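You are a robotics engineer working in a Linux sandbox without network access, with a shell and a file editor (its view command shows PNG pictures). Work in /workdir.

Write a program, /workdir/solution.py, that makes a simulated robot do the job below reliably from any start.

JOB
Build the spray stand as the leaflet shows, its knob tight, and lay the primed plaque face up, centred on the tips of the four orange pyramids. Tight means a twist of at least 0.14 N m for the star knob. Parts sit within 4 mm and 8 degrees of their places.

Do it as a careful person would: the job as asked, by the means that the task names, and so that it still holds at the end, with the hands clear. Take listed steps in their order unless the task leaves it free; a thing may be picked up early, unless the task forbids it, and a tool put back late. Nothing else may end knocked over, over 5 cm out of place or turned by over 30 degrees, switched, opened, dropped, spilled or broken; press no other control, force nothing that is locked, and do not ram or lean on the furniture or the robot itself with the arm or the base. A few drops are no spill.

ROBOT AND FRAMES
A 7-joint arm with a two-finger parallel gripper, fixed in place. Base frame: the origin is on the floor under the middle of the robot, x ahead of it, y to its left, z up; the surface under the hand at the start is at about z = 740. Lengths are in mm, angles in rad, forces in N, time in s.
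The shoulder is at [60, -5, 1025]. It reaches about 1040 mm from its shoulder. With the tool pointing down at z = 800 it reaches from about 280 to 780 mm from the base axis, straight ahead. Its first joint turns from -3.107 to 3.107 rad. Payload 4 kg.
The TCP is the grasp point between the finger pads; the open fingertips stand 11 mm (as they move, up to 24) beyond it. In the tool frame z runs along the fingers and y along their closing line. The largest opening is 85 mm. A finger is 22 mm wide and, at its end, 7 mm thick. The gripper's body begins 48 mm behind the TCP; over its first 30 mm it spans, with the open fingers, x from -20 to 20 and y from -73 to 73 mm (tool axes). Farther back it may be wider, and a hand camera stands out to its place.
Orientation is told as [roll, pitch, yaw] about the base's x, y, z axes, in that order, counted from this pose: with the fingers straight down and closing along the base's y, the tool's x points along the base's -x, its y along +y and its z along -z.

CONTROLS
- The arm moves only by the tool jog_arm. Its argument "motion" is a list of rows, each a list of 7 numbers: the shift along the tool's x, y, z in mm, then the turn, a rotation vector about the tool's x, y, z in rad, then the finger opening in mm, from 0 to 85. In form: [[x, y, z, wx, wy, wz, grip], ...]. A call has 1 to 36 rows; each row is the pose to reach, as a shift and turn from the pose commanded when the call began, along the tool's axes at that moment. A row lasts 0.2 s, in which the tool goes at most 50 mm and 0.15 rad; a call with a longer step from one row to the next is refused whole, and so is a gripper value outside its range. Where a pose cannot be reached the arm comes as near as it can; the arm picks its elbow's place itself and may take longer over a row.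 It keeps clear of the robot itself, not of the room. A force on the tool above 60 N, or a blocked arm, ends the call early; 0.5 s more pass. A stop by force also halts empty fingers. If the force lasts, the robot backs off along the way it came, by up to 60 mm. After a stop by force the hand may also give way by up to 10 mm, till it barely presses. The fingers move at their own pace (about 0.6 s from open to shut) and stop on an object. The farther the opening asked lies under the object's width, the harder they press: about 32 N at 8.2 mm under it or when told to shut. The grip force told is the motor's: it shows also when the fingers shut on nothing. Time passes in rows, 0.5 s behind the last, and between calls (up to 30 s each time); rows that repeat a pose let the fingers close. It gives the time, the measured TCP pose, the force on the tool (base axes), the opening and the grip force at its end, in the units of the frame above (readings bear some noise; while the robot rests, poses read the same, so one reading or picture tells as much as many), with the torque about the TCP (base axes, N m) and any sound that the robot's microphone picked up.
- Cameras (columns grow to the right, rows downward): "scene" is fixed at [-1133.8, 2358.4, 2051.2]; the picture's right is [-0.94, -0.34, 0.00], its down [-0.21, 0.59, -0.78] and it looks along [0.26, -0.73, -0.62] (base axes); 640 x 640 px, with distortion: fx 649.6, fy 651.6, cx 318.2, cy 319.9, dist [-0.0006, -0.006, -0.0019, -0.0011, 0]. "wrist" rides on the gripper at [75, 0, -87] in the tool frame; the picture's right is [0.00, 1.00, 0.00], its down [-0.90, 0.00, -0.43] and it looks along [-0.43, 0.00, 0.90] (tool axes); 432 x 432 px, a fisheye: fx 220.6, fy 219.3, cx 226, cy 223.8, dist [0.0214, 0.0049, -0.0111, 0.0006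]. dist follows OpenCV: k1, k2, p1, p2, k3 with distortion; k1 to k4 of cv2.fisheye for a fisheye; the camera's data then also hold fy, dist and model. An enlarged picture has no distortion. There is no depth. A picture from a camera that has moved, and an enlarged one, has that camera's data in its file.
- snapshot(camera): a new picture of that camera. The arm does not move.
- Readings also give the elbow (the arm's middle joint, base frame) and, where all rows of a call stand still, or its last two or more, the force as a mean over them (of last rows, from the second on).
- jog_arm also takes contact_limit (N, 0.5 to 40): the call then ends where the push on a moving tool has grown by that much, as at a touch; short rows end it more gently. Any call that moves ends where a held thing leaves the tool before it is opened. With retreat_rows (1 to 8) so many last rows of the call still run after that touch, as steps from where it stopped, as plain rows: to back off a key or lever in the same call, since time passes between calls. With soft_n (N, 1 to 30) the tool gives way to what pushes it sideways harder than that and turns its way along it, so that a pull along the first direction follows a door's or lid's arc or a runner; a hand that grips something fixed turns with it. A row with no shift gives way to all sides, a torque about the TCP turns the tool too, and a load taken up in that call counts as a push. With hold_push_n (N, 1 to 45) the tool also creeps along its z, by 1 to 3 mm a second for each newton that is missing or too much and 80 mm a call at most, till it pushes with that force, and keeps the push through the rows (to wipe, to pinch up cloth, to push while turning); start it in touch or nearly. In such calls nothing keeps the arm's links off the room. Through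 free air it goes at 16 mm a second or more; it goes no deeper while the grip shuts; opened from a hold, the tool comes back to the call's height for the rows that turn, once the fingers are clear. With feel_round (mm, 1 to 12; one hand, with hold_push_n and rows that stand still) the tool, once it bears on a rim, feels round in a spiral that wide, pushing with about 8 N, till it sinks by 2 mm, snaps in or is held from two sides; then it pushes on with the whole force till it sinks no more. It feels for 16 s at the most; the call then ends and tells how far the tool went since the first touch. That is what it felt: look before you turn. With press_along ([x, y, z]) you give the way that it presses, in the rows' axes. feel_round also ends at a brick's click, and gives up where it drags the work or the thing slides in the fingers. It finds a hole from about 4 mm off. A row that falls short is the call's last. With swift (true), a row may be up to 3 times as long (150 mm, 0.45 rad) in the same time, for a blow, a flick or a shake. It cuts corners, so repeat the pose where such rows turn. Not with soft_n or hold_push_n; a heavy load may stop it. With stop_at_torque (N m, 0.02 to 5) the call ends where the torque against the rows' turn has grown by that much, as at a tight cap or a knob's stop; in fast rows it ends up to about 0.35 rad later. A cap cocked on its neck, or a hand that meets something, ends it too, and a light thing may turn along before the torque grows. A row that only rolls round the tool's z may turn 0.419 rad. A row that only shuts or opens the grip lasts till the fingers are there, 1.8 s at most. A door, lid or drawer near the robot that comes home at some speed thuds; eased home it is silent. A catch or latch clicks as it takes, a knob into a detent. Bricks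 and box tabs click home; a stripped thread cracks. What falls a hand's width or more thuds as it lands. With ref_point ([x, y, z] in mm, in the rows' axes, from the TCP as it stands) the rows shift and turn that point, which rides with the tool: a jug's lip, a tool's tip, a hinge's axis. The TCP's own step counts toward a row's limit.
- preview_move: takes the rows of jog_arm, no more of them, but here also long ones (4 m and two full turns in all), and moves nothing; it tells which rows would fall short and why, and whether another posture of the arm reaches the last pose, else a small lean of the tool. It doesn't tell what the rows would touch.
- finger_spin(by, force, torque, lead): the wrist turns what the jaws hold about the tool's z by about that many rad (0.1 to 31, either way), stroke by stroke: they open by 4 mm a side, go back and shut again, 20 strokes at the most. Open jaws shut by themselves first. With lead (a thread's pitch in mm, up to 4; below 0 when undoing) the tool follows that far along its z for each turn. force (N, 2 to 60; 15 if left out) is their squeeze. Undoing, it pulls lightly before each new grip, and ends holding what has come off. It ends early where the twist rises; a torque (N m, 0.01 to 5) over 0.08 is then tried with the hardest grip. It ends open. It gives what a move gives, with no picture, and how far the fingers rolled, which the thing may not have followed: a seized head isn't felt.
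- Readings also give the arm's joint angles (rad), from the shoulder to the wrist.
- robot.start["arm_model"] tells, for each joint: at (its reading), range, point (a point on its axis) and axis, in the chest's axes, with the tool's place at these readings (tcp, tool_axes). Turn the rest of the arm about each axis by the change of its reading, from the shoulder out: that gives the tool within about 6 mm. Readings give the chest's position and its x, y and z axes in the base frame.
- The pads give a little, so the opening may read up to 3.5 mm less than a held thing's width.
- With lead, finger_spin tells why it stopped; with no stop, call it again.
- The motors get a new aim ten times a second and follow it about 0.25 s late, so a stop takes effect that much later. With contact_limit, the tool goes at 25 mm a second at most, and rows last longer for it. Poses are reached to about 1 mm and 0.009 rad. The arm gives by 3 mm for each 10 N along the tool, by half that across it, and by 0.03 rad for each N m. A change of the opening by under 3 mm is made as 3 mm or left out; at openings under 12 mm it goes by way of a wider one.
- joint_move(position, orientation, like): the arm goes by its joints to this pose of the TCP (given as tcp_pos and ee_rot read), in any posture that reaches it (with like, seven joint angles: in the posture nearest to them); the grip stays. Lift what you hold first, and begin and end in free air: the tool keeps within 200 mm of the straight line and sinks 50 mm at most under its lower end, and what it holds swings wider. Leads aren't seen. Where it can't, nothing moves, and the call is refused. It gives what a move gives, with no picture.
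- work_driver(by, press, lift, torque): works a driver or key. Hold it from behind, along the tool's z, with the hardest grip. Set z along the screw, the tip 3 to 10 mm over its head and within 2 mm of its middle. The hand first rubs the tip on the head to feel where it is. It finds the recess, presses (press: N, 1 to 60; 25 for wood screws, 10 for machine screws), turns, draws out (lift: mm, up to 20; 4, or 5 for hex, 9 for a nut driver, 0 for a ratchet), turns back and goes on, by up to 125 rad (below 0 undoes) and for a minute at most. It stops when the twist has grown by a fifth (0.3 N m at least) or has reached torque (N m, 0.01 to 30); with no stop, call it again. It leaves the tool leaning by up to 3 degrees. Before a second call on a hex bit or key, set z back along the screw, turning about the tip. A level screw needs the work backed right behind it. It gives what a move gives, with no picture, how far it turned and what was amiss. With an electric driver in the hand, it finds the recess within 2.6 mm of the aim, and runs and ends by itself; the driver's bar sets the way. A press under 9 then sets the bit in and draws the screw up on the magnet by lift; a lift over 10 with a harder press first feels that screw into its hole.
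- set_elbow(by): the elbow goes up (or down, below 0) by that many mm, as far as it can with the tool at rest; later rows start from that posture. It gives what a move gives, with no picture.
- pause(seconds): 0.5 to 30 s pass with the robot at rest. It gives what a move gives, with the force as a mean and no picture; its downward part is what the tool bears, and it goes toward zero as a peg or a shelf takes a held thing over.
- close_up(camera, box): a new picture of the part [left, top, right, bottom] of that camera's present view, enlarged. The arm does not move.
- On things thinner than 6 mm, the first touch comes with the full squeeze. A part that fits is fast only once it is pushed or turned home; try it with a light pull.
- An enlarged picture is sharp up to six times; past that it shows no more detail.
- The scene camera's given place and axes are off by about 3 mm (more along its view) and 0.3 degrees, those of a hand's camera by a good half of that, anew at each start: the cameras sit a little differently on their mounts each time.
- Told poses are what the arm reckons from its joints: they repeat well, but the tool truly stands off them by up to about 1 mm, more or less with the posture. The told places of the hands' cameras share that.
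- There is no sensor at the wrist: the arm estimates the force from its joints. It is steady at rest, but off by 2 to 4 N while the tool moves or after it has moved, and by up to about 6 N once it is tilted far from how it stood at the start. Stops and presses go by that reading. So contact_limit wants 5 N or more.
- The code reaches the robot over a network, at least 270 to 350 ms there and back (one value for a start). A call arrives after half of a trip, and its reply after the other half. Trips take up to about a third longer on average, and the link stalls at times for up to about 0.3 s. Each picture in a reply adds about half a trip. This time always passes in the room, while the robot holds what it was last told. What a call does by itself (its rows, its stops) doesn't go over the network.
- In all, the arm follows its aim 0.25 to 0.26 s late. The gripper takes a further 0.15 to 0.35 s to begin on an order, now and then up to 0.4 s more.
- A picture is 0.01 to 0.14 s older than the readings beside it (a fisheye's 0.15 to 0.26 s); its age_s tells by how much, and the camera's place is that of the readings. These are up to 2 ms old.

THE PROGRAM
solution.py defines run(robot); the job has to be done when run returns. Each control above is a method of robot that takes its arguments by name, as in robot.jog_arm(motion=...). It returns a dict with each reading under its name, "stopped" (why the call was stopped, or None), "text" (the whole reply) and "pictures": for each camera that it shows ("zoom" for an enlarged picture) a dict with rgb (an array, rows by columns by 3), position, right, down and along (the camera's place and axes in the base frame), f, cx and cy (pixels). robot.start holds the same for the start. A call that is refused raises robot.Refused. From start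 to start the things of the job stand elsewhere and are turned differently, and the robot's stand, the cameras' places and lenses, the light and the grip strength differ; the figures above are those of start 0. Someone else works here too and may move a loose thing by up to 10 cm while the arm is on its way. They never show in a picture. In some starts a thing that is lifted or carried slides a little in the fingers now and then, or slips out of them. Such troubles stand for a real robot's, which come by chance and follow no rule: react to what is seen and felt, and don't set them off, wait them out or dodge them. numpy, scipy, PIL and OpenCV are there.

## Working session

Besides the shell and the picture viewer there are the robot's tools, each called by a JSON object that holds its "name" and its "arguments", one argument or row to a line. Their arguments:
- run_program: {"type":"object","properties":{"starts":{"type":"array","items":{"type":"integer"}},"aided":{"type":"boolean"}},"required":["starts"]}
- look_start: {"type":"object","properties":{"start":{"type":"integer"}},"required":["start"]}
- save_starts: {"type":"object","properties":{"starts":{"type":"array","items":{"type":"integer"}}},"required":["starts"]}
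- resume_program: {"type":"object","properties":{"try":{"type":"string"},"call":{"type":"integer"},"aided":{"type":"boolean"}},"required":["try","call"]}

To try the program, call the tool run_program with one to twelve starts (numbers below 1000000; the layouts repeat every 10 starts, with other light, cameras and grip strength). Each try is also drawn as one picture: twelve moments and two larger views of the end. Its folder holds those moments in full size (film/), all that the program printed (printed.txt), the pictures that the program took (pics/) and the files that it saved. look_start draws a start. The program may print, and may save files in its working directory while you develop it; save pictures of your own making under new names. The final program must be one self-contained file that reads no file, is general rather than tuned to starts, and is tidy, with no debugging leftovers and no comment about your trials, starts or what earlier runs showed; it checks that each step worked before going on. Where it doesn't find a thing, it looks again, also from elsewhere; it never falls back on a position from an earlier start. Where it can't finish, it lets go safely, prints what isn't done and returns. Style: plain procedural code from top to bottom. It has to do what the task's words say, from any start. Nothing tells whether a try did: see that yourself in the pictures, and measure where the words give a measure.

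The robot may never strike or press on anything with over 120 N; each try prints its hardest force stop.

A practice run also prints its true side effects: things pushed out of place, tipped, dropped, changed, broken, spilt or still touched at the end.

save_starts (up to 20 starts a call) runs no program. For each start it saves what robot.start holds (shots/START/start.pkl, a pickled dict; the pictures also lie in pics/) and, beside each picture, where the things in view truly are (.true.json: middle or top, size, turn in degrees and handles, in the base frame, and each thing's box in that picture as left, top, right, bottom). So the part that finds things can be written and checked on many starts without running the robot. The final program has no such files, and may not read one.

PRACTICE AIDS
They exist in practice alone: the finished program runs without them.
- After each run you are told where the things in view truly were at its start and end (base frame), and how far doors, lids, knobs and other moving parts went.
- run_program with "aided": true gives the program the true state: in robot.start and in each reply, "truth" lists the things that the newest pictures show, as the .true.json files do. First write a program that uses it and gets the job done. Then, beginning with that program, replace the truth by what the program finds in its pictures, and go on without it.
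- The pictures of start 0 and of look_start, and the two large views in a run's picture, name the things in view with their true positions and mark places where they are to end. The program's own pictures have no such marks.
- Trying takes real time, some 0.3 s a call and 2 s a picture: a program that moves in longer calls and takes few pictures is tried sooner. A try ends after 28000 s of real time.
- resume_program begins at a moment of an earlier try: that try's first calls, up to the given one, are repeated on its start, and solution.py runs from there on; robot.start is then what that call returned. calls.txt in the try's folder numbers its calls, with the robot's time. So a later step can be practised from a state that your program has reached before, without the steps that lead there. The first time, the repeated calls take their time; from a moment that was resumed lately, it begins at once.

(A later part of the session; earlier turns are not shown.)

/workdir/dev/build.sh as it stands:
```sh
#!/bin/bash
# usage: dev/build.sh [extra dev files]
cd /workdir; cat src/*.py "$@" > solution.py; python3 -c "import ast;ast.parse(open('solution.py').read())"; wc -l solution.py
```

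```bash
cd /workdir && cat src/c_sight.py src/d_fit.py
```

```text
# ---------------------------------------------------------------- pictures

def camera_pose(picture):
    T = np.eye(4)
    T[:3] = np.column_stack([picture[k] for k in ("right", "down", "along", "position")])
    return T


def project(view, points):
    p = apply(inverse(view["pose"]), points)
    if "dist" not in view:
        return p[..., :2] / np.maximum(p[..., 2:], 1) * view["f"] + (view["cx"], view["cy"])
    angle = np.arctan2(length(p[..., :2]), p[..., 2])[..., None]
    bent = angle * np.polyval([*view["dist"][::-1], 1], np.minimum(angle, 1.3) ** 2)
    return unit(p[..., :2]) * bent * (view["f"], view["fy"]) + (view["cx"], view["cy"])


def hand_and_load(T):
    """The hand at T and what it holds, as (shape, pose) pairs."""
    bodies = [(hand_shape(NOW["reply"]["finger_gap"]), T)]
    if NOW["held"]:
        bodies.append((SHAPES[NOW["held"]["kind"]], T @ NOW["hold"]))
    return bodies


def bodies_of(things):
    return [(SHAPES[t["kind"]], t["pose"]) for t in things]


def view_from(reply, name):
    view = dict(reply["pictures"][name], tool=tool_pose(), hand=hand_and_load(tool_pose()))
    view["pose"] = camera_pose(view)
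    view["pose"][:3, 3] = apply(view["tool"], NOW["mount"][:3, 3])
    return view


def wide_look():
    return view_from(NOW["robot"].snapshot(camera="wrist"), "wrist")


def lens_at(T):
    return dict(NOW["lens"], pose=T @ NOW["mount"])


def in_view(lens, points):
    size = lens["rgb"].shape[0]
    off = project(lens, points) - size / 2
    return (np.abs(off).max(1) < 0.48 * size) & (length(off) < 0.52 * size)


def close_look(points, margin):
    """An enlarged picture of these points with a margin (mm) round them."""
    lens = lens_at(tool_pose())
    pixels, size = project(lens, points), lens["rgb"].shape[0]
    extra = margin * lens["f"] / length(points.mean(0) - lens["pose"][:3, 3])
    half = np.clip(np.ptp(pixels, axis=0).max() / 2 + extra, size / 12, size / 3.2)
    middle = np.clip((pixels.min(0) + pixels.max(0)) / 2, half, size - half)
    box = [int(v) for v in (*(middle - half), *(middle + half))]
    return view_from(NOW["robot"].close_up(camera="wrist", box=box), "zoom")


def looks_at(points, margin):
    """Enlarged pictures of those of the points that are in view, as many as it takes to show them sharp."""
    lens = lens_at(tool_pose())
    points = points[in_view(lens, points)]
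    if len(points) < 8:
        return []
    pixels = project(lens, points)
    along = pixels[:, np.ptp(pixels, axis=0).argmax()]
    if np.ptp(along) < 160:
        return [close_look(points, margin)]
    first = along < (along.min() + along.max()) / 2
    return looks_at(points[first], margin) + looks_at(points[~first], margin)


def hidden(points, eye, bodies, grow=0.0):
    """Which points a body, grown by so much, hides from the eye."""
    found = np.zeros(len(points), bool)
    for shape, T in bodies:
        p, e = apply(inverse(T), points), apply(inverse(T), eye)
        nearest = e + (p - e) * np.clip((p - e) @ (shape["middle"] - e) / length(p - e) ** 2, 0, 1)[:, None]
        if not (length(nearest - shape["middle"]) < shape["radius"] + grow).any():
            continue
        for planes in shape["solids"]:
            start = p @ planes[:, :3].T + planes[:, 3] - grow
            rate = (e - p) @ planes[:, :3].T
            cross = -start / np.where(np.abs(rate) < 1e-9, 1e-9, rate)
            enter = np.where(rate < -1e-9, cross, 0).max(1)
            leave = np.where(rate < -1e-9, 1, cross).min(1)
            found |= leave > enter
    return found


def share_seen(T, points, things):
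    """The share of the points that the camera would see with the tool at T."""
    lens = lens_at(T)
    eye = lens["pose"][:3, 3]
    return np.mean(in_view(lens, points) & ~hidden(points, eye, hand_and_load(T), 3)
                   & ~hidden(points, eye, bodies_of(things), -2))


def two_looks(points, margin, things, variant=0):
    """Pictures of the points from two places side by side; a variant looks from elsewhere."""
    middle, size = points.mean(0), np.ptp(points, axis=0).max()
    heights, body = widened(height_map(others()), 12), carried_points()
    heading_now, options = to_polar(NOW["aim"])[5], []
    for lean in (0.0, 0.25, 0.5, -0.3):
        for heading in np.arange(-3, 4) * PI / 4 + 0.4 * variant % (PI / 4):
            for distance in 165 + 0.35 * size + np.array([0, 45, 100]):
                frame = shift(*middle) @ turn(0, 0, azimuth(middle)) @ turn(0, -lean, 0) @ turn(0, 0, heading) @ DOWN
                pair = [frame @ shift(0, side * 0.27 * distance, -distance) @ shift(*-NOW["mount"][:3, 3])
                        for side in (-1, 1)]
                cost = max(map(strain, pair)) + 2 * abs(lean) + distance / 120
                cost += 0.2 * abs(heading - heading_now - (variant and np.copysign(PI / 2, -heading_now)))
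                options.append((cost, pair))
    best = (np.inf, None)
    for cost, pair in sorted(options, key=lambda o: o[0]):
        if cost < best[0] and min(headroom(heights, T, body) for T in pair) > 10:
            cost += 6 * sum(1 - share_seen(T, points, things) for T in pair)
            best = min(best, (cost, pair), key=lambda o: o[0])
    if best[1] is None:
        raise Trouble("there is no place to look from")
    views = []
    for T in sorted(best[1], key=lambda T: apart(T, NOW["aim"])[0]):
        travel(T)
        views += looks_at(points, margin)
    return views


# ---------------------------------------------------------------- fitting edges

FREE = np.array([30, 30, 30, 1, 1, 1])
UPRIGHT_ONLY = np.array([30, 30, 30, 2e-4, 2e-4, 1])
FLAT = np.array([30, 30, 0.02, 2e-4, 2e-4, 1])
# The share of a kind's edges that is found when the fit is surely right.
SURE = {"foot": 0.55, "column": 0.7, "blue arm": 0.6, "white arm": 0.5, "knob": 0.7, "pyramid": 0.7, "plaque": 0.6}
BIN, TURNS = 5, 8


def blur(image, sigma):
    return cv2.GaussianBlur(image.astype(np.float32), (0, 0), sigma)


def sample(image, pixels):
    return cv2.remap(image, pixels.astype(np.float32), None, cv2.INTER_LINEAR, borderMode=cv2.BORDER_REPLICATE)


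def slopes(view):
    """The gradients of the picture's lightness and two hues, along its columns and rows, in units of their grain."""
    if "slopes" not in view:
        image = np.sqrt(view["rgb"] + 4.0) @ unit(np.array([[1, 1, 1], [1, 0, -1], [1, -2, 1]])).T
        image = blur(image, 0.7 if "dist" in view else 1.2)
        gx, gy = cv2.Sobel(image, -1, 1, 0) / 8, cv2.Sobel(image, -1, 0, 1) / 8
        grain = 0.012 + 1.3 * np.median(np.hypot(gx, gy), (0, 1))
        view["slopes"] = gx / grain, gy / grain
    return view["slopes"]


def contrast(gx, gy, nx, ny):
    return np.maximum(0, length(gx * nx + gy * ny) - 0.7 * length(gx * ny - gy * nx))


def seen_edges(view, shape, T, blockers=None):
    """The edge points that show: place, pixel, the edge's normal in the picture, and weight."""
    edges, eye = moved_edges(T, shape["edges"]), view["pose"][:3, 3]
    toward = unit(eye - edges[:, :3])
    a, b = (edges[:, 6:9] * toward).sum(1), (edges[:, 9:12] * toward).sum(1)
    keep = np.where(edges[:, 12] > 0, a * b < 0, np.maximum(a, b) > 0.1)
    pixels = project(view, edges[:, :3])
    keep &= (pixels > 3).all(1) & (pixels < np.array(view["rgb"].shape[1::-1]) - 4).all(1)
    if blockers is not None:
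        points = edges[keep, :3]
        keep[keep] = ~hidden(points, eye, [(shape, T)], -0.7) & ~hidden(points, eye, blockers, 0.3)
    points, along, pixels = edges[keep, :3], edges[keep, 3:6], pixels[keep]
    tangent = unit(project(view, points + 0.1 * along) - pixels)
    return points, pixels, tangent[:, ::-1] * [1, -1], length(np.cross(along, toward[keep]))


def match_edges(view, shape, T, blockers, reach):
    """For each edge point that shows: how its motion shifts it, how far off (mm) the picture's edge is, and how clear."""
    points, pixels, normals, weights = seen_edges(view, shape, T, blockers)
    if not len(points):
        return np.zeros((0, 6)), np.zeros(0), np.zeros(0), np.zeros(0)
    rates = np.stack([((project(view, points + d) - pixels) * normals).sum(1) for d in np.eye(3) * 0.1], 1) * 10
    scale = length(rates)
    span = max(2.0, reach * np.median(scale))
    steps = np.arange(-int(span) - 6, int(span) + 7)
    across = pixels[:, None] + steps[:, None] * normals[:, None]
    profile = contrast(*(sample(g, across) for g in slopes(view)), normals[:, None, :1], normals[:, None, 1:])
    left, middle, right = profile[:, 4:-6], profile[:, 5:-5], profile[:, 6:-4]
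    clear = np.maximum(0, middle - np.minimum(profile[:, :-10], profile[:, 10:]) - 0.6)
    clear = clear / (clear + 1.5) * ((middle >= left) & (middle > right))
    off = steps[5:-5] + (right - left) / np.maximum(2 * (2 * middle - left - right), 1e-6)
    rows, best = np.arange(len(points)), (clear * np.exp(-(steps[5:-5] / span) ** 2)).argmax(1)
    clear = clear[rows, best]
    rates /= scale[:, None]
    levers = np.hstack([rates, np.cross(points - apply(T, shape["middle"]), rates)])
    return levers, np.where(clear > 0, off[rows, best] / scale, 0), clear, weights


def fit(shape, T, views, things=(), loose=FREE, axes=np.eye(4), reaches=(4, 3, 2, 1.5, 1, 0.7, 0.7), prior=None):
    """Shift and turn the shape till its edges lie on those in the pictures.

    It may leave the prior pose by about `loose`, along and about `axes`. Returns the
    pose, the share of its edges that were found, and the evidence that they give.
    """
    prior = T if prior is None else prior
    stiffness = np.kron(np.eye(2), axes[:3, :3].T) / loose[:, None]
    for reach in (*reaches, None):
        found = [match_edges(v, shape, T, v["hand"] + bodies_of(things), reach or 1.0) for v in views]
        levers, off, clear, weights = (np.concatenate(column) for column in zip(*found))
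        if reach is None:
            break
        middle = apply(T, shape["middle"])
        drift = np.hstack([middle - apply(prior, shape["middle"]), rotvec(T @ inverse(prior))])
        step = np.zeros(6)
        for _ in range(3):
            w = weights * clear ** 2 / (1 + ((off - levers @ step) / (0.35 * reach)) ** 2)
            step = np.linalg.solve((levers.T * w) @ levers + stiffness.T @ stiffness,
                                   levers.T @ (w * off) - stiffness.T @ stiffness @ drift)
        T = shift(*middle + step[:3]) @ turn(*step[3:]) @ shift(*-middle) @ T
    hits = np.minimum(1, 2 * clear) * np.exp(-(off / (0.55 + shape["radius"] / 300)) ** 2)
    return T, weights @ hits / (weights.sum() + 10), weights @ (hits - 0.35)


def edge_maps(view):
    """Coarse maps of the picture's edges, one for each of several directions."""
    if "maps" not in view:
        maps = []
        for a in np.arange(TURNS) * PI / TURNS:
            edge_map = contrast(*slopes(view), np.float32(np.cos(a)), np.float32(np.sin(a)))
            edge_map = np.maximum(0, edge_map - cv2.GaussianBlur(edge_map, (0, 0), 4) - 0.5)
            edge_map = cv2.dilate(edge_map / (edge_map + 1.5), np.ones((BIN, BIN)))
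            maps.append(cv2.GaussianBlur(edge_map, (0, 0), 0.7 * BIN)[::BIN, ::BIN])
        view["maps"] = np.array(maps)
    return view["maps"]


def search(shape, poses, shifts, views):
    """For each pose the best of the shifts; (score, pose) pairs, best first."""
    middle, tables = apply(poses[0], shape["middle"]), []
    for view in views:
        cells = np.rint((project(view, middle + shifts) - project(view, middle)) / BIN).astype(int)
        wide = min(np.abs(cells).max(), 40)
        padded = np.pad(edge_maps(view) - 0.15, ((0, 0), (wide, wide + 1), (wide, wide + 1)))
        windows = np.lib.stride_tricks.sliding_window_view(padded, (2 * wide + 1,) * 2, (1, 2))
        tables.append((view, windows, np.clip(cells + wide, 0, 2 * wide)))
    results = []
    for T in poses:
        scores = 0
        for view, windows, cells in tables:
            _, pixels, normals, weights = (column[::2] for column in seen_edges(view, shape, T))
            u, v = np.rint(pixels / BIN).astype(int).T
            k = np.rint(np.arctan2(normals[:, 1], normals[:, 0]) * TURNS / PI).astype(int) % TURNS
            scores = scores + np.tensordot(weights.astype(np.float32), windows[k, v, u], 1)[cells[:, 1], cells[:, 0]]
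        results.append((scores.max(), shift(*shifts[scores.argmax()]) @ T))
    return sorted(results, key=lambda r: -r[0])


def mismatch(shape, A, B):
    """Distance and angle between two poses of a shape, its symmetry aside."""
    distance = length(apply(A, shape["middle"]) - apply(B, shape["middle"]))
    return distance, min(apart(A @ twin, B)[1] for twin in shape["twins"])


def best_fit(shape, poses, shifts, views, things, count=5, **options):
    """Search, then fit the best few poses that differ from each other."""
    seeds = []
    for _, T in search(shape, poses, shifts, views)[:40 * count]:
        if len(seeds) < count and all((np.array(mismatch(shape, T, S)) > (3.5, 10 / shape["radius"])).any() for S in seeds):
            seeds.append(T)
    return max((fit(shape, T, views, things, **options) for T in seeds), key=lambda f: f[2])


def lattice(*axes):
    return np.stack(np.meshgrid(*axes), -1).reshape(-1, len(axes))


def with_up(shape, up, yaw, middle):
    """The pose of a shape with this direction of its own pointing up."""
    axis = unit(np.cross(up, UP) + [1e-6, 0, 0])
    tipped = turn(*axis * np.arccos(np.clip(up[2], -1, 1)))
    return shift(*middle) @ turn(0, 0, yaw) @ tipped @ shift(*-shape["middle"])


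def directions(count):
    """Unit vectors spread evenly over all directions."""
    k = np.arange(count) + 0.5
    z, around = 1 - 2 * k / count, k * PI * (3 - np.sqrt(5))
    return np.column_stack([np.sqrt(1 - z ** 2) * np.cos(around), np.sqrt(1 - z ** 2) * np.sin(around), z])


def locate(shape, guess, views, things, sure):
    """The pose of a shape near the guess, upright or not, and the share of its edges found there."""
    middle, across = apply(guess, shape["middle"]), np.arange(-24, 25, 1.5)
    if shape["radius"] > 60:
        yaws = yaw_of(guess) + np.add.outer([0, 180], np.arange(-9, 10, 3)).ravel() * DEG
        ups, heights, between = directions(900)[:80], np.arange(-9, 10, 3), 1.5 * DEG
    else:
        yaws, ups, heights, between = np.arange(0, 360, 15) * DEG, directions(260), np.arange(-18, 31, 3), 7 * DEG
    poses = [with_up(shape, UP, yaw + d, middle) for yaw in yaws for d in (0, between)]
    upright = best_fit(shape, poses, lattice(across, across, heights), views, things, 6, loose=UPRIGHT_ONLY)
    best = max((fit(shape, T, views, things, reaches=(3, 2, 1.5, 1, 0.7)) for T in (upright[0], guess)),
               key=lambda f: f[2])
    if max(best[1], upright[1]) < sure:
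        ups = [up for up in ups if np.argmax([apply(twin, up) @ [0.5, 0.2, 0.8] for twin in shape["twins"]]) == 0]
        poses = [with_up(shape, up, yaw, middle) for up in ups for yaw in yaws]
        tipped = best_fit(shape, poses, lattice(across, across, np.arange(-18, 37, 3)), views, things, 12)
        best = max(best, tipped, key=lambda f: f[2])
    T = min((best[0] @ twin for twin in shape["twins"]), key=tilt_of)
    return upright[:2] if upright[2] > best[2] - 0.06 * abs(best[2]) else (T, best[1])
```

```bash
cd /workdir && cat src/e_survey.py
```

```text
# ---------------------------------------------------------------- spotting by colour

MAP_CELL = 4.0
MAP = np.moveaxis(np.mgrid[-250:251, -250:251], 0, -1) * MAP_CELL
BAR = np.vstack([circle(41, 24, DISH_REACH)[np.r_[14:24, 0:11]], circle(41, 24, -DISH_REACH)[2:23]])
# For each kind: its outline from above, the height of that over the table, and the turns to try.
OUTLINES = {"board": (rectangle(*BOARD[:2]), 15, range(0, 180, 2)), "foot": (rectangle(130, 130), 25, range(0, 90, 5)),
            "blue arm": (BAR, 35, range(0, 180, 5)), "white arm": (BAR, 35, range(0, 180, 5)),
            "plaque": (rectangle(146, 178), 54, range(0, 180, 5)), "column": (circle(21), 45, [0]),
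            "knob": (circle(17), 22, [0]), "pyramid": (circle(17), 38, [0])}
# How high over the table a kind's origin is when it stands on the board.
ORIGINS = {"board": 15, "foot": 15, "blue arm": 15, "white arm": 15, "plaque": 35, "column": 33, "knob": 8, "pyramid": 13}
GREY = {"foot", "plaque", "white arm", "knob"}


def ramp(value, low, high):
    return np.clip((value - low) / (high - low), 0, 1)


def colour_maps(view):
    """How well each pixel suits each kind, by its colour against the wood round it."""
    if "colours" not in view:
        size = view["rgb"].shape[0]
        hand = np.zeros((size, size), np.uint8)
        for shape, T in view["hand"]:
            points = apply(T, shape["skin"])
            for u, v in project(view, points[length(points - view["pose"][:3, 3]) > 45]).astype(int):
                cv2.circle(hand, (u, v), 9, 1, -1)
        free = (hand == 0) & (length(np.moveaxis(np.mgrid[:size, :size], 0, -1) - size / 2) < 0.52 * size)
        tone = np.log(blur(view["rgb"], 0.8) + 4) @ [[1 / 3, 1, 1], [1 / 3, 0, -2], [1 / 3, -1, 1]]
        lit = free & (tone[..., 0] > 4.0)
        wood = lit & (np.abs(tone[..., 1] - np.percentile(tone[lit, 1], 75) + 0.02) < 0.19)
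        near, far = (blur(np.dstack([tone, wood]) * wood[..., None], sigma) for sigma in (12, 45))
        ground = near + 0.05 * far + 1e-9
        light, warm, red = np.moveaxis(tone - ground[..., :3] / ground[..., 3:], -1, 0)
        grey = ramp(-warm, 0.12, 0.24) * ramp(warm, -0.7, -0.55)
        view["colours"] = {
            "free": free, "wood": wood, "board": wood * np.clip(2 * warm - 3 * light, -0.5, 0.5),
            "foot": grey * ramp(-light, -0.35, -0.1), "plaque": grey * ramp(light, -0.45, -0.2),
            "white arm": grey * ramp(light, -0.35, -0.1), "blue arm": ramp(-warm, 0.5, 0.75),
            "knob": np.maximum(grey * ramp(-light, -0.2, 0.05), ramp(-light, 0.45, 0.8)),
            "pyramid": ramp(warm + 2 * red, 0.3, 0.7),
            "column": ramp(warm - 1.5 * red, 0.05, 0.2) * ramp(-red, -0.05, 0.02)}
    return view["colours"]


def from_above(views, kind, height):
    """One colour map of all views, laid out on the level at that height over the table."""
    total, weight = np.zeros((2, *MAP.shape[:2]), np.float32)
    for view in views:
        eye, maps = view["pose"][:3, 3], colour_maps(view)
        pixels = project(view, np.dstack([MAP, np.full(total.shape, NOW["table"] + height)])).astype(np.float32)
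        value, free = (cv2.remap(maps[k].astype(np.float32), pixels, None, cv2.INTER_LINEAR) for k in (kind, "free"))
        trust = free / (1 + (length(MAP - eye[:2]) / (eye[2] - NOW["table"])) ** 2) ** 5
        total, weight = total + trust * value, weight + trust
    return total / (weight + 2e-4)


def spot(kind, views, count, raised_by=0.0):
    """The likeliest poses of a kind, with their scores: its colour inside its outline, none round it."""
    outline, height, yaws = OUTLINES[kind]
    suits, size = from_above(views, kind, height + raised_by), int(length(outline).max() / MAP_CELL) + 8
    scores, band = [], cv2.getStructuringElement(cv2.MORPH_ELLIPSE, (9, 9))
    for yaw in yaws:
        corners = (outline @ turn(0, 0, yaw * DEG)[:2, :2].T / MAP_CELL + size)[:, ::-1]
        inside = cv2.fillPoly(np.zeros((2 * size + 1,) * 2, np.float32), [np.rint(corners).astype(np.int32)], 1)
        ring = cv2.dilate(inside, band) - inside
        inside -= cv2.erode(inside, band) * (size > 20)
        scores.append(cv2.filter2D(suits, -1, inside / inside.sum() - ring / ring.sum()))
    best, found = np.max(scores, 0) * (length(MAP - SHOULDER[:2]) < 900), []
    if kind != "board":
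        x, y = np.moveaxis(apply(inverse(NOW["board"]), np.dstack([MAP, best]))[..., :2], -1, 0)
        best *= (np.abs(x) < 650) & (y > -340) & (y < 190 + np.maximum(0, np.abs(x) - 260))
        alike = [t for t in others() if t["known"] and (t["kind"] == kind or {kind, t["kind"]} <= GREY)]
        best *= (widened(height_map(alike), 6) <= widened(height_map([]), 6))[cells_of(MAP)]
    for _ in range(count):
        i, j = np.unravel_index(best.argmax(), best.shape)
        yaw = yaws[np.argmax([score[i, j] for score in scores])] * DEG
        found.append((best[i, j], shift(*MAP[i, j], NOW["table"] + ORIGINS[kind] + raised_by) @ turn(0, 0, yaw)))
        best[length(MAP - MAP[i, j]) < 40] = 0
    return found


# ---------------------------------------------------------------- finding

def calibrate_camera():
    """Work out where the camera truly sits on the hand, from its picture of the open fingers."""
    for _ in range(3):
        view = dict(close_look(apply(tool_pose(), np.array([[0, -45, 0], [0, 45, 0]])), 12), hand=[])
        steps = np.arange(-9, 9.1, 1.5)
        poses = [view["tool"] @ shift(*s) for s in lattice(steps[1:-1], steps[2:-2], steps)]
        T, share, _ = best_fit(open_hand_outline(), poses, np.zeros((1, 3)), [view], [], 3,
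                               loose=np.array([9, 9, 9, 1e-4, 1e-4, 1e-4]), reaches=(1.5, 1, 1, 0.7, 0.5))
        if share > 0.6:
            NOW["mount"][:3, 3] -= (inverse(view["tool"]) @ T)[:3, 3]
            return
        travel(from_polar(*to_polar(NOW["aim"]) + [0.15, 0, 0, 0, 0, 0.5]))
    print("The camera's place on the hand could not be checked.")


def look_down_on(point, variant=0):
    """A wide picture from high over a point; a variant looks from elsewhere."""
    side = (0, 1, -1)[variant % 3]
    radius = np.clip(length((point - SHOULDER)[:2]) - 130 - 50 * abs(side), 380, 540)
    travel(from_polar(azimuth(point) + 0.15 * side, radius, NOW["table"] + 330 - 50 * abs(side), 0, -0.2, -0.8 * side))
    return wide_look()


def survey(variant=0):
    places = apply(NOW["board"], np.array([[-300, 0, 0], [0, 0, 0], [330, 0, 0]]))
    nearest_first = 1 if length(places[0] - NOW["aim"][:3, 3]) < length(places[2] - NOW["aim"][:3, 3]) else -1
    return [look_down_on(place, variant) for place in places[::nearest_first]]


def find_board():
    """Look round from the start pose till the board shows. Returns pictures that cover it."""
    ahead, views = azimuth(NOW["aim"][:3, 3]), []
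    for sweep in (0, 0.55, -0.55, -1.1, 1.1):
        views.append(look_down_on(from_polar(ahead + sweep, 600, 0, 0, 0, 0)[:3, 3]))
        score, NOW["board"] = spot("board", views, 1)[0]
        if score > 0.2:
            views += survey()
            T = spot("board", views, 1)[0][1]
            T, share, _ = fit(SHAPES["board"], T, views, loose=UPRIGHT_ONLY, reaches=(10, 8, 5, 3, 2, 1.5))
            if share > 0.35:
                NOW["board"] = T if T[:2, 1] @ T[:2, 3] > 0 else T @ turn(0, 0, PI)
                NOW["table"] = T[2, 3] - BOARD[2]
                NOW["fixtures"] = [{"kind": "board", "pose": NOW["board"]},
                                   {"kind": "leaflet", "pose": NOW["board"] @ shift(0, 190, -BOARD[2])}]
                NOW["bare"] = from_above(views, "wood", 0) > 0.5
                return views
    raise Trouble("the board was not found")


def measure(thing, variant=0):
    """Look closely where a thing is thought to be; the foot counts with all that is on it. True if it is there."""
    group = NOW["stand"] if thing is NOW["stand"][0] else [thing]
    shape = joined_shape(group) if len(group) > 1 else SHAPES[thing["kind"]]
    around = [t for t in others(*group) if t["known"]]
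    views = two_looks(apply(thing["pose"], shape["skin"][::7]), 16, around, variant)
    sure = SURE[thing["kind"]]
    T, share = locate(shape, thing["pose"], views, around, sure)
    thing["known"] = share > sure - 0.12
    if thing["known"]:
        change = T @ inverse(thing["pose"])
        for member in group:
            member["pose"] = change @ member["pose"]
    return thing["known"]


def find(thing, views=None):
    """Find a thing: where it was, else by its colour in the views, else in new views from elsewhere."""
    thing["known"] = False
    if views is None and measure(thing):
        return
    for variant in range(4):
        views = views if views and not variant else survey(variant)
        for score, guess in spot(thing["kind"], views, 3):
            if score > 0.15:
                thing["pose"] = guess
                if measure(thing, variant):
                    return
    raise Trouble(f"the {thing['kind']} was not found")


def find_parts():
    views = find_board()
    for kind in ("foot", "plaque", "blue arm", "white arm", "column", "knob", *["pyramid"] * 4):
        NOW["things"].append({"kind": kind, "pose": spot(kind, views, 1)[0][1], "known": True})
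    NOW["stand"] = NOW["things"][:1]
    for thing in sorted(NOW["things"], key=lambda t: azimuth(t["pose"][:3, 3])):
        if not measure(thing):
            find(thing, views)
    foot = NOW["stand"][0]
    foot["pose"] = min((foot["pose"] @ twin for twin in SHAPES["foot"]["twins"]), key=lambda T: apart(T, NOW["board"])[1])
```

```bash
cd /workdir && cat src/f_grasp.py src/g_job.py dev/trace.py
```

```text
# ---------------------------------------------------------------- planning grips

STANDOFF, HARDEST = 45.0, 9.0
# What points up when a small part lies on its side.
SIDES = {"column": (1, 0, 0), "knob": (0, 1, 0), "pyramid": (0.94, 0, -0.34)}


def grip(cost, tip, yaw, width, lean=0, roll=0):
    """Two ways, the camera on either side, to hold a part with the fingertips round its point `tip`."""
    frame = shift(*tip) @ turn(0, 0, yaw * DEG) @ DOWN @ turn(roll * DEG, 0, 0) @ turn(0, lean * DEG, 0)
    return [{"cost": cost, "width": width, "lean": lean,
             "hold": inverse(frame @ turn(0, 0, flip) @ shift(0, 0, -fingertip(width)))} for flip in (0, PI)]


def corner_drop(lean):
    return 11 * abs(np.sin(lean * DEG))


GRIPS = {
    "column": [g for lean in (0, 15, 30, 40, 45, 50) for depth in (17, 23)
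               for g in grip(lean / 25 + (depth == 17) * lean / 60, (0, 0, COLUMN / 2 - depth), 0, 34, lean)]
    + grip(2, (-8, 0, 0), 0, 34, 90),
    "blue arm": [g for lean in (0, 15) for g in grip(lean / 10, (0, 0, 2.5 + corner_drop(lean)), 0, 34, lean)],
    "white arm": [g for lean in (0, 12) for g in grip(lean / 6, (0, 0, 22 + corner_drop(lean)), 0, 34, lean)],
    "knob": [g for lean in (0, 15, 30) for yaw, width in ((0, 33), (15, 34.5), (30, 36), (45, 34.5))
             for g in grip(lean / 15 + 0.3 * (yaw > 0), (0, 0, 4.5 + corner_drop(lean) / 2), yaw, width, lean)],
    "pyramid": [g for lean in (0, -15, 15) for cost, roll, tip in ((0, -32.5, (0.9, 0, 18.9)), (2, -20, (2, 0, 16.2)))
                for g in grip(cost + abs(lean) / 8, tip, 90, 30, lean, roll)],
    "plaque": [g for lean in (0, -15, 15, -30, 30) for x, y, yaw in ((0, 72.8, 0), (-56.3, 27, 90), (56.3, 27, 90))
               for g in grip(abs(lean) / 25 + yaw / 180, (x, y, 2.5 + corner_drop(lean)), yaw, 33, lean)]}


def crowding(maps, T, width, opening):
    """0 if the hand has ample room at T and on its way there, more if it has little; infinite if none."""
    shut, wide = hand_shape(width)["skin"], hand_shape(opening)["skin"]
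    points = np.vstack([shut, wide, wide - [0, 0, STANDOFF / 2], wide - [0, 0, STANDOFF]])
    return next((cost for cost, heights in maps if headroom(heights, T, points) > 1.2), np.inf)


def easiest(poses, way, maps):
    """Of several poses of a part, the one that is easiest for this grip: (cost, pose, opening)."""
    options, best = [], (np.inf, None, None)
    for pose in poses:
        T = pose @ inverse(way["hold"])
        if T[2, 2] < -0.6:
            options.append((strain(T) + strain(raised(T @ shift(0, 0, -STANDOFF), 30)) + 1 + T[2, 2], pose, T))
    for cost, pose, T in sorted(options, key=lambda o: o[0]):
        for extra, opening in ((0, way["width"] + 15), (1, way["width"] + 8)):
            if cost + extra < best[0]:
                total = cost + extra + crowding(maps, T, way["width"], opening)
                best = min(best, (total, pose, opening), key=lambda o: o[0])
    return best


def plan(thing, goals, obstacles, upright_grip=False):
    """The best way to take a thing and to set it down at one of the goals; its cost is infinite if there is none."""
    heights, twins = height_map(obstacles), SHAPES[thing["kind"]]["twins"]
    maps = [(cost, widened(heights, margin)) for cost, margin in ((0, 12), (0.4, 8), (1.2, 4), (3, 2))]
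    best = {"cost": np.inf}
    for way in sorted(GRIPS[thing["kind"]], key=lambda g: g["cost"]):
        if way["cost"] < best["cost"] and not (upright_grip and way["lean"]):
            taking, start, opening = easiest([thing["pose"] @ twin for twin in twins], way, maps)
            if way["cost"] + taking < best["cost"]:
                leaving, goal, release = easiest([goal @ twin for goal in goals for twin in twins], way, maps)
                if way["cost"] + taking + leaving < best["cost"]:
                    best = dict(way, cost=way["cost"] + taking + leaving, start=start, opening=opening,
                                goal=goal, release=release)
    return best


def free_places(thing, up=UP):
    """Poses with this side up on the board or the table, well clear of the other things and of the stand to be.

    A thing on its side is laid across the line of sight, where the hand can lean either way to stand it up.
    """
    shape, ground = SHAPES[thing["kind"]], height_map([])
    taken = (height_map(others(thing) + stand_to_be()) > ground) | (widened(ground, 10) > -widened(-ground, 10))
    room = CELL * cv2.distanceTransform(np.uint8(~taken & (ground < NOW["table"] + 20)), cv2.DIST_L2, 3)
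    bare, options = cv2.erode(np.uint8(NOW["bare"]), np.ones((21, 21))), []
    rest = with_up(shape, np.array(up), 0, np.zeros(3))
    rest = raised(rest, -apply(rest, shape["corners"])[:, 2].min())
    for x, y in lattice(np.arange(-480, 481, 20), np.arange(-280, 101, 20)):
        place = apply(NOW["board"], np.array([x, y, 0]))
        place[2] = ground[cells_of(place)]
        cell = tuple(np.clip(np.rint((place[:2] - MAP[0, 0]) / MAP_CELL).astype(int), 0, len(MAP) - 1))
        if room[cells_of(place)] < 15 or not (place[2] > NOW["table"] + 5 or bare[cell]):
            continue
        if up[2] == 1:
            yaws = yaw_of(NOW["board"]) + np.arange(0, 360 / min(len(shape["twins"]), 4), 45) * DEG
        else:
            yaws = azimuth(place) - np.arctan2(rest[1, 2], rest[0, 2]) + np.array([1, -1]) * PI / 2
        for yaw in yaws:
            T = shift(*place) @ turn(0, 0, yaw) @ rest
            clear = room[cells_of(apply(T, shape["corners"]))].min()
            cost = length(place - thing["pose"][:3, 3]) / 200 + abs(length((place - SHOULDER)[:2]) - 540) / 100
            if clear > 6:
                options.append((cost + 60 / min(clear, 45), T))
    return [T for _, T in sorted(options, key=lambda o: o[0])[:12]]


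# ---------------------------------------------------------------- taking and setting down

def approach(T, back, stages, limit=8):
    """Near T in stages from the side `back`, making up for the arm's lag. Returns how far off a touch stopped it."""
    for left in stages:
        for _ in range(3):
            before, lag = tool_pose(), NOW["aim"][:3, 3] - tool_pose()[:3, 3]
            stopped = slide(shift(*lag + left * back) @ T, 10, contact_limit=limit)
            if not stopped or apart(before, tool_pose())[0] < 1.5:
                break
        if stopped:
            break
    return (tool_pose()[:3, 3] - T[:3, 3]) @ back


def seen_near(shape, T, place, radius, things):
    """Fit a shape that stands at about T to pictures of its edges round a place, taken from here."""
    edges = apply(T, shape["edges"][:, :3])
    views = looks_at(edges[length((edges - place)[:, :2]) < radius], 10)
    if not views:
        return T, 0.0
    return fit(shape, T, views, things, np.array([3, 3, 0.02, 2e-4, 2e-4, 0.1]), reaches=(3, 2, 1.5, 1, 0.7))[:2]


def check_hold():
    """Measure how the held thing sits in the fingers."""
    kind, tool = NOW["held"]["kind"], tool_pose()
    shape, guess = SHAPES[kind], tool @ NOW["hold"]
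    edges = apply(NOW["hold"], shape["edges"][:, :3])
    near = edges[length(edges[:, :2] - [20, 0]) < 62]
    views = [dict(view, hand=view["hand"][:1]) for view in looks_at(apply(tool, near), 10)]
    loose = np.array([2, 0.6, 2, 0.03, 0.1, 0.3 if kind == "knob" else 0.03])
    best = fit(shape, guess, views, (), loose, tool)
    if best[1] < SURE[kind]:
        pivot, steps = tool @ shift(0, 0, 15), np.arange(-15, 15.1, 1.5)
        poses = [pivot @ turn(0, a * DEG, 0) @ inverse(pivot) @ guess for a in range(-45, 46, 3)]
        shifts = lattice(steps, [0], steps) @ tool[:3, :3].T
        best = max(best, best_fit(shape, poses, shifts, views, (), 8, loose=loose * [2, 1, 2, 1, 1, 1], axes=tool),
                   key=lambda f: f[2])
    if best[1] < SURE[kind] - 0.25:
        raise Trouble(f"the {kind} doesn't sit in the fingers as it should")
    NOW["hold"] = inverse(tool) @ best[0]


def take(thing, way):
    kind = thing["kind"]
    T = way["start"] @ inverse(way["hold"])
    standoff = T @ shift(0, 0, -STANDOFF)
    travel(raised(standoff, 25), way["opening"])
    thing["known"] = False
    if slide(standoff, contact_limit=8):
        raise Trouble(f"something is in the way over the {kind}")
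    pose, share = seen_near(SHAPES[kind], way["start"], T[:3, 3], 75, others(thing))
    if share < SURE[kind] - 0.2 or apart(pose @ inverse(way["hold"]), T)[0] > 4:
        raise Trouble(f"the {kind} is not where it was")
    T = pose @ inverse(way["hold"])
    if approach(T, -T[:3, 2], (30, 12, 0)) > 2.5:
        raise Trouble(f"the fingers met something at the {kind}")
    set_gap(0)
    if abs(NOW["reply"]["finger_gap"] - way["width"]) > 3.5:
        raise Trouble(f"the fingers missed the {kind}")
    NOW["held"], NOW["hold"], NOW["release"] = thing, way["hold"], way["release"]
    slide(raised(NOW["aim"], 20), 10)


def let_go():
    """Open the fingers and draw them back."""
    NOW["held"] = None
    set_gap(NOW["release"])
    slide(NOW["aim"] @ shift(0, 0, -STANDOFF), 15)


def hover(goal, height):
    """Carry the held thing to this height over its goal, and measure how it is held."""
    for _ in range(3):
        before = NOW["hold"]
        travel(raised(goal @ inverse(before), height))
        check_hold()
        if (np.array(apart(inverse(before), inverse(NOW["hold"]))) < (4, 0.08)).all():
            return


def set_down(goal):
    """Lower the held thing onto its goal, let go, and check that it has come to rest there."""
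    thing = NOW["held"]
    if approach(goal @ inverse(NOW["hold"]), UP, (16, 6, 0), 6) > 3:
        raise Trouble(f"the {thing['kind']} met something on its way down")
    let_go()
    thing["pose"] = goal


def park(thing, up=UP):
    """Move a thing to a free place, with this side up. False if there is no way to."""
    way = plan(thing, free_places(thing, up), others(thing))
    if way["cost"] == np.inf:
        return False
    take(thing, way)
    hover(way["goal"], 30)
    set_down(way["goal"])
    find(thing)
    return True


def make_way(thing):
    """Make a thing easier to take: stand it up in a free place, else turn it on its side, else move a neighbour."""
    if park(thing) or (thing["kind"] in SIDES and tilt_of(thing["pose"]) > 1 and park(thing, SIDES[thing["kind"]])):
        return
    for other in sorted(others(thing, *NOW["stand"]), key=lambda t: apart(t["pose"], thing["pose"])[0])[:3]:
        if park(other):
            return
    raise Trouble(f"there is no way to take the {thing['kind']}")


def fetch(thing, goals, upright_grip=False):
    """Take a thing so that it can be set down at one of the goals, which is returned."""
    for _ in range(4):
        way = plan(thing, goals, others(thing), upright_grip)
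        if way["cost"] < HARDEST:
            take(thing, way)
            return way["goal"]
        make_way(thing)
    raise Trouble(f"there is no way to bring the {thing['kind']} to its place")


# ---------------------------------------------------------------- the job

# Where the parts belong, in the foot's frame.
PLACES = {"column": shift(0, 0, PLATE + COLUMN / 2) @ turn(0, 0, PI / 4),
          "blue arm": shift(0, 0, PLATE + COLUMN) @ turn(0, 0, PI / 4),
          "white arm": shift(0, 0, PLATE + COLUMN) @ turn(0, 0, 3 * PI / 4),
          "knob": shift(0, 0, PLATE + COLUMN + BOSS)}


def all_of(kind):
    return [t for t in NOW["things"] if t["kind"] == kind]


def place_of(kind):
    return NOW["stand"][0]["pose"] @ PLACES[kind]


def stand_to_be():
    return [{"kind": kind, "pose": place_of(kind)} for kind in PLACES]


def sits_at(thing, goal, distance, angle):
    return (np.array(mismatch(SHAPES[thing["kind"]], thing["pose"], goal)) < (distance, angle * DEG)).all()


def aimed_anew(goal, radius):
    """The goal, put right by a look at the stand from where the hand is now."""
    foot = NOW["stand"][0]
    T, share = seen_near(joined_shape(NOW["stand"]), foot["pose"], goal[:3, 3], radius, others(*NOW["stand"]))
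    moved = (apply(T @ inverse(foot["pose"]), goal[:3, 3]) - goal[:3, 3])
    if share < 0.3 or length(moved) > 3:
        foot["known"] = False
        raise Trouble("the stand is not where it was")
    return shift(*moved) @ goal


def clear_room():
    """Move what lies where the hand could no longer get at it once the arms are on."""
    for thing in all_of("knob") + all_of("pyramid"):
        over = widened(height_map(stand_to_be()), 8)[cells_of(apply(thing["pose"], SHAPES[thing["kind"]]["skin"]))]
        mounted = {t["kind"]: t for t in stand_to_be()}
        tips = [{"kind": "pyramid", "pose": dish} for dish in dishes(mounted["blue arm"], mounted["white arm"])]
        later = others(thing, *all_of("blue arm"), *all_of("white arm")) + stand_to_be() + tips
        if over.max() > NOW["table"] + 60 or plan(thing, free_places(thing), later)["cost"] > HARDEST / 2:
            park(thing)


def slip_over_post(kind):
    thing, foot = all_of(kind)[0], NOW["stand"][0]
    if not sits_at(thing, place_of(kind), 2.5, 6):
        goal = fetch(thing, [place_of(kind)])
        bottom = goal[2, 3] + SHAPES[kind]["corners"][:, 2].min() + (kind == "white arm") * ARM / 2
        to_post = foot["pose"][2, 3] + POST_TOP - bottom
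        for _ in range(3):
            hover(goal, to_post + STUD_TOP - POST_TOP + 16)
            T = aimed_anew(goal, 130) @ inverse(NOW["hold"])
            if approach(T, UP, (to_post + 18, to_post + 5, -0.5), 10) < 2:
                break
        else:
            raise Trouble(f"the {kind} doesn't go over the post")
        let_go()
        thing["pose"] = goal
        find(thing)
        if not sits_at(thing, place_of(kind), 2.5, 6):
            raise Trouble(f"the {kind} is not seated")
    NOW["stand"].append(thing)


def screw_on_knob():
    knob, seat = all_of("knob")[0], place_of("knob")
    goal = fetch(knob, [seat @ turn(0, 0, a * DEG) for a in (0, 20, 40)], upright_grip=True)
    to_stud = STUD_TOP - PLATE - COLUMN - BOSS
    hover(goal, to_stud + 16)
    goal = aimed_anew(goal, 45)
    approach(goal @ inverse(NOW["hold"]), UP, (to_stud + 8, to_stud, to_stud - 5.5), 6)
    NOW["held"], knob["pose"] = None, goal
    for _ in range(6):
        NOW["reply"] = NOW["robot"].finger_spin(by=25, force=15, torque=0.25, lead=PITCH)
        NOW["aim"], NOW["gap"] = tool_pose(), NOW["reply"]["finger_gap"]
        tight = "torque asked for" in str(NOW["reply"]["stopped"])
        if tight:
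            break
    slide(raised(NOW["aim"], STANDOFF), 15)
    find(knob)
    if not tight or apart(knob["pose"], seat)[0] > 2.5:
        raise Trouble("the knob is not tight")
    NOW["stand"].append(knob)
    for thing in NOW["stand"][2:4]:
        find(thing)


def dishes(*arms):
    yaw = yaw_of(NOW["stand"][0]["pose"])
    return [shift(*apply(arm["pose"], np.array([side * DISH_REACH, 0, DISH_FLOOR]))) @ turn(0, 0, yaw)
            for arm in arms for side in (1, -1)]


def set_pyramids():
    for _ in range(8):
        places = dishes(*NOW["stand"][2:4])
        empty = [dish for dish in places if not any(sits_at(t, dish, 2.8, 5) for t in all_of("pyramid"))]
        loose = [t for t in all_of("pyramid") if not any(sits_at(t, dish, 2.8, 5) for dish in places)]
        if not empty:
            return
        dish = max(empty, key=lambda T: length((T[:3, 3] - SHOULDER)[:2]))
        astray = [t for t in loose if apart(t["pose"], dish)[0] < 55]
        thing = min(astray or loose, key=lambda t: plan(t, [dish], others(t))["cost"])
        goal = fetch(thing, [dish])
        hover(goal, 30)
        set_down(aimed_anew(goal, 50))
        find(thing)
    raise Trouble("the pyramids don't stand in their dishes")


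def lay_plaque():
    plaque = all_of("plaque")[0]
    for _ in range(3):
        tips = np.mean([apply(t["pose"], PYRAMID * UP) for t in all_of("pyramid")], 0)
        goal = shift(*tips) @ turn(0, 0, yaw_of(NOW["stand"][0]["pose"]))
        if sits_at(plaque, goal, 2.5, 3):
            return
        goal = fetch(plaque, [goal])
        hover(goal, 30)
        set_down(goal)
        find(plaque)
    raise Trouble("the plaque doesn't lie centred on the pyramids")


def recover():
    """Put down what the hand holds, get clear, and find again what may have moved."""
    if NOW["held"]:
        thing = NOW["held"]
        way = dict(hold=NOW["hold"], width=NOW["reply"]["finger_gap"])
        goals = [goal @ twin for goal in free_places(thing) for twin in SHAPES[thing["kind"]]["twins"]]
        _, goal, NOW["release"] = easiest(goals, way, [(0, widened(height_map(others()), 4))])
        travel(raised(goal @ inverse(NOW["hold"]), 30))
        approach(goal @ inverse(NOW["hold"]), UP, (0,), 6)
        let_go()
    elif NOW["aim"][2, 3] < NOW["table"] + 200:
        set_gap(max(NOW["gap"], min(85, NOW["reply"]["finger_gap"] + 10)))
        slide(NOW["aim"] @ shift(0, 0, -25), 15, contact_limit=10)
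    for thing in NOW["things"]:
        if not thing["known"]:
            find(thing)


def persist(step, *arguments):
    """Do a step; when something goes wrong, put things right and try again."""
    for attempt in range(6):
        try:
            if attempt:
                recover()
            return step(*arguments)
        except Trouble as trouble:
            print(f"Setback: {trouble}.")
    raise Trouble("it failed again and again")


def run(robot):
    NOW.update(robot=robot, reply=robot.start, gap=85, held=None, things=[], fixtures=[], table=740.0,
               lens=robot.start["pictures"]["wrist"])
    NOW["aim"] = tool_pose()
    NOW["mount"] = inverse(tool_pose()) @ camera_pose(NOW["lens"])
    swing_to(from_polar(azimuth(NOW["aim"][:3, 3]), 480, NOW["table"] + 320, 0, 0, 0))
    calibrate_camera()
    find_parts()
    persist(slip_over_post, "column")
    persist(clear_room)
    persist(slip_over_post, "blue arm")
    persist(slip_over_post, "white arm")
    persist(screw_on_knob)
    persist(set_pyramids)
    persist(lay_plaque)
    look_down_on(NOW["board"][:3, 3])
    print("Done.")


# ---- dev tracing
import pickle, time, builtins, traceback
LOG=open('log.txt','w'); T00=time.process_time(); COUNT=[0]; KEEP=[]
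np.set_printoptions(precision=2,suppress=True,linewidth=200)
def log(*a): builtins.print('%5.0f'%NOW['reply'].get('clock',0) if 'reply' in NOW else '',*a,file=LOG,flush=True)
def print(*a): log('PRINT',*a); builtins.print(*a)
def ps(T): return '[%.1f %.1f %.1f | yaw %.1f tilt %.1f]'%(*T[:3,3],yaw_of(T)/DEG,tilt_of(T)/DEG)
def kind_of(shape): return next((k for k,s in SHAPES.items() if s is shape),'stand')
def overlay(view,shape,T,things=()):
    im=(255*(view['rgb'][...,::-1]/255.)**0.7).astype(np.uint8).copy(); bl=view['hand']+bodies_of(things)
    _,px,_,_=seen_edges(view,shape,T,bl); _,off,clear,_=match_edges(view,shape,T,bl,1.0)
    hits=np.minimum(1,2*clear)*np.exp(-(off/(0.55+shape['radius']/300))**2)
    for (u,v),h in zip(px,hits): cv2.circle(im,(int(round(u*8)),int(round(v*8))),8,(0,255,0) if h>.5 else (0,0,255),-1,cv2.LINE_AA,3)
    return im
def dump(tag,shape,T,views,things,share,guess):
    COUNT[0]+=1; name='v%03d_%s_%s'%(COUNT[0],tag,kind_of(shape).replace(' ','_'))
    if views: cv2.imwrite(name+'.jpg',np.hstack([overlay(v,shape,T,things) for v in views]))
    log(name,'share %.2f'%share,ps(T),'d',(apply(T,shape['middle'])-apply(guess,shape['middle'])),'rot',rotvec(T@inverse(guess))/DEG,'n',len(views))
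    pickle.dump(dict(tag=tag,kind=kind_of(shape),T=T,guess=guess,things=[dict(t) for t in things],stand=[dict(t) for t in NOW.get('stand',[])],gap=NOW['reply']['finger_gap'],held=NOW['held'] and (NOW['held']['kind'],NOW['hold']),
        views=[{k:x for k,x in v.items() if k not in('hand','slopes','maps','colours')} for v in views]),open(name+'.pkl','wb'))
VIEWS=[None]
_locate=locate
def locate(shape,guess,views,things,sure):
    T,q=_locate(shape,guess,views,things,sure); dump('locate',shape,T,views,things,q,guess); return T,q
_fit=fit; FITS=[]
def fit(shape,T,views,*a,**k):
    r=_fit(shape,T,views,*a,**k); FITS.append((r,views)); del FITS[:-30]; return r
_seen_near=seen_near
def seen_near(shape,T,place,radius,things):
    FITS.clear(); U,q=_seen_near(shape,T,place,radius,things); dump('near',shape,U,FITS[-1][1] if FITS else [],things,q,T); return U,q
_check_hold=check_hold
def check_hold():
    FITS.clear(); H=NOW['hold']; sh=SHAPES[NOW['held']['kind']]
    try: _check_hold()
    finally:
        r,views=max(FITS,key=lambda f:f[0][2]); dump('hold',sh,r[0],views,[],r[1],tool_pose()@H)
        N=inverse(tool_pose())@r[0]; log('   hold change (tool axes)',apply(N,sh['middle'])-apply(H,sh['middle']),rotvec(N@inverse(H))/DEG,'gap',NOW['reply']['finger_gap'])
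_plan=plan
def plan(thing,*a,**k):
    t=time.process_time(); w=_plan(thing,*a,**k)
    log('plan',thing['kind'],ps(thing['pose']),'cost %.2f'%w['cost'],*([] if w['cost']==np.inf else ['lean',w['lean'],'w',w['width'],w['opening'],w['release'],'q',joints_for(w['start']@inverse(w['hold']))[3:],joints_for(w['goal']@inverse(w['hold']))[3:],'goal',ps(w['goal'])]),'%.1fs'%(time.process_time()-t)); return w
_jog=jog
def jog(poses,gap=None,**o):
    r=_jog(poses,gap,**o)
    if r or o or gap is not None: log('  jog',len(poses),gap,o,'err',(tool_pose()-poses[-1])[:3,3].round(1),'F',NOW['reply']['wrist_force'],'gap',NOW['reply']['finger_gap'],r and r[:70])
    return r
_spot=spot
def spot(kind,views,count,*a):
    r=_spot(kind,views,count,*a); log('spot',kind,[('%.2f'%s,ps(T)) for s,T in r]); return r
_find_board=find_board
def find_board():
    r=_find_board(); log('board',ps(NOW['board']),'share',FITS[-1][0][1],'mount',NOW['mount'][:3,3]); return r
class Spy:
    def __init__(s,r): s.r=r; s.start=r.start; s.Refused=r.Refused; s.n=0
    def __getattr__(s,k):
        def f(**a):
            s.n+=1; r=getattr(s.r,k)(**a)
            if k=='finger_spin': log('call',s.n,'spin',a,r['tcp_pos'],r['finger_gap'],r['stopped'],[l for l in r['text'].split('\n') if 'roll' in l or 'sound' in l])
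            elif 'sound' in r.get('text',''): log('call',s.n,[l for l in r['text'].split('\n') if 'sound' in l])
            return r
        return f
_persist=persist
def persist(step,*a):
    log('==== STEP',step.__name__,a,'after call',NOW['robot'].n); return _persist(step,*a)
_run=run
def run(robot):
    try: _run(Spy(robot))
    except Exception: print(traceback.format_exc()[-900:])
    log('cpu %.0f'%(time.process_time()-T00),'calls',NOW['robot'].n)
    for t in NOW['things']: log('END',t['kind'],ps(t['pose']))
```

```bash
cd /workdir && dev/build.sh dev/trace.py && ls runs | tail -3
```

```text
1473 solution.py
014_start29
015_start1
016_start1
```

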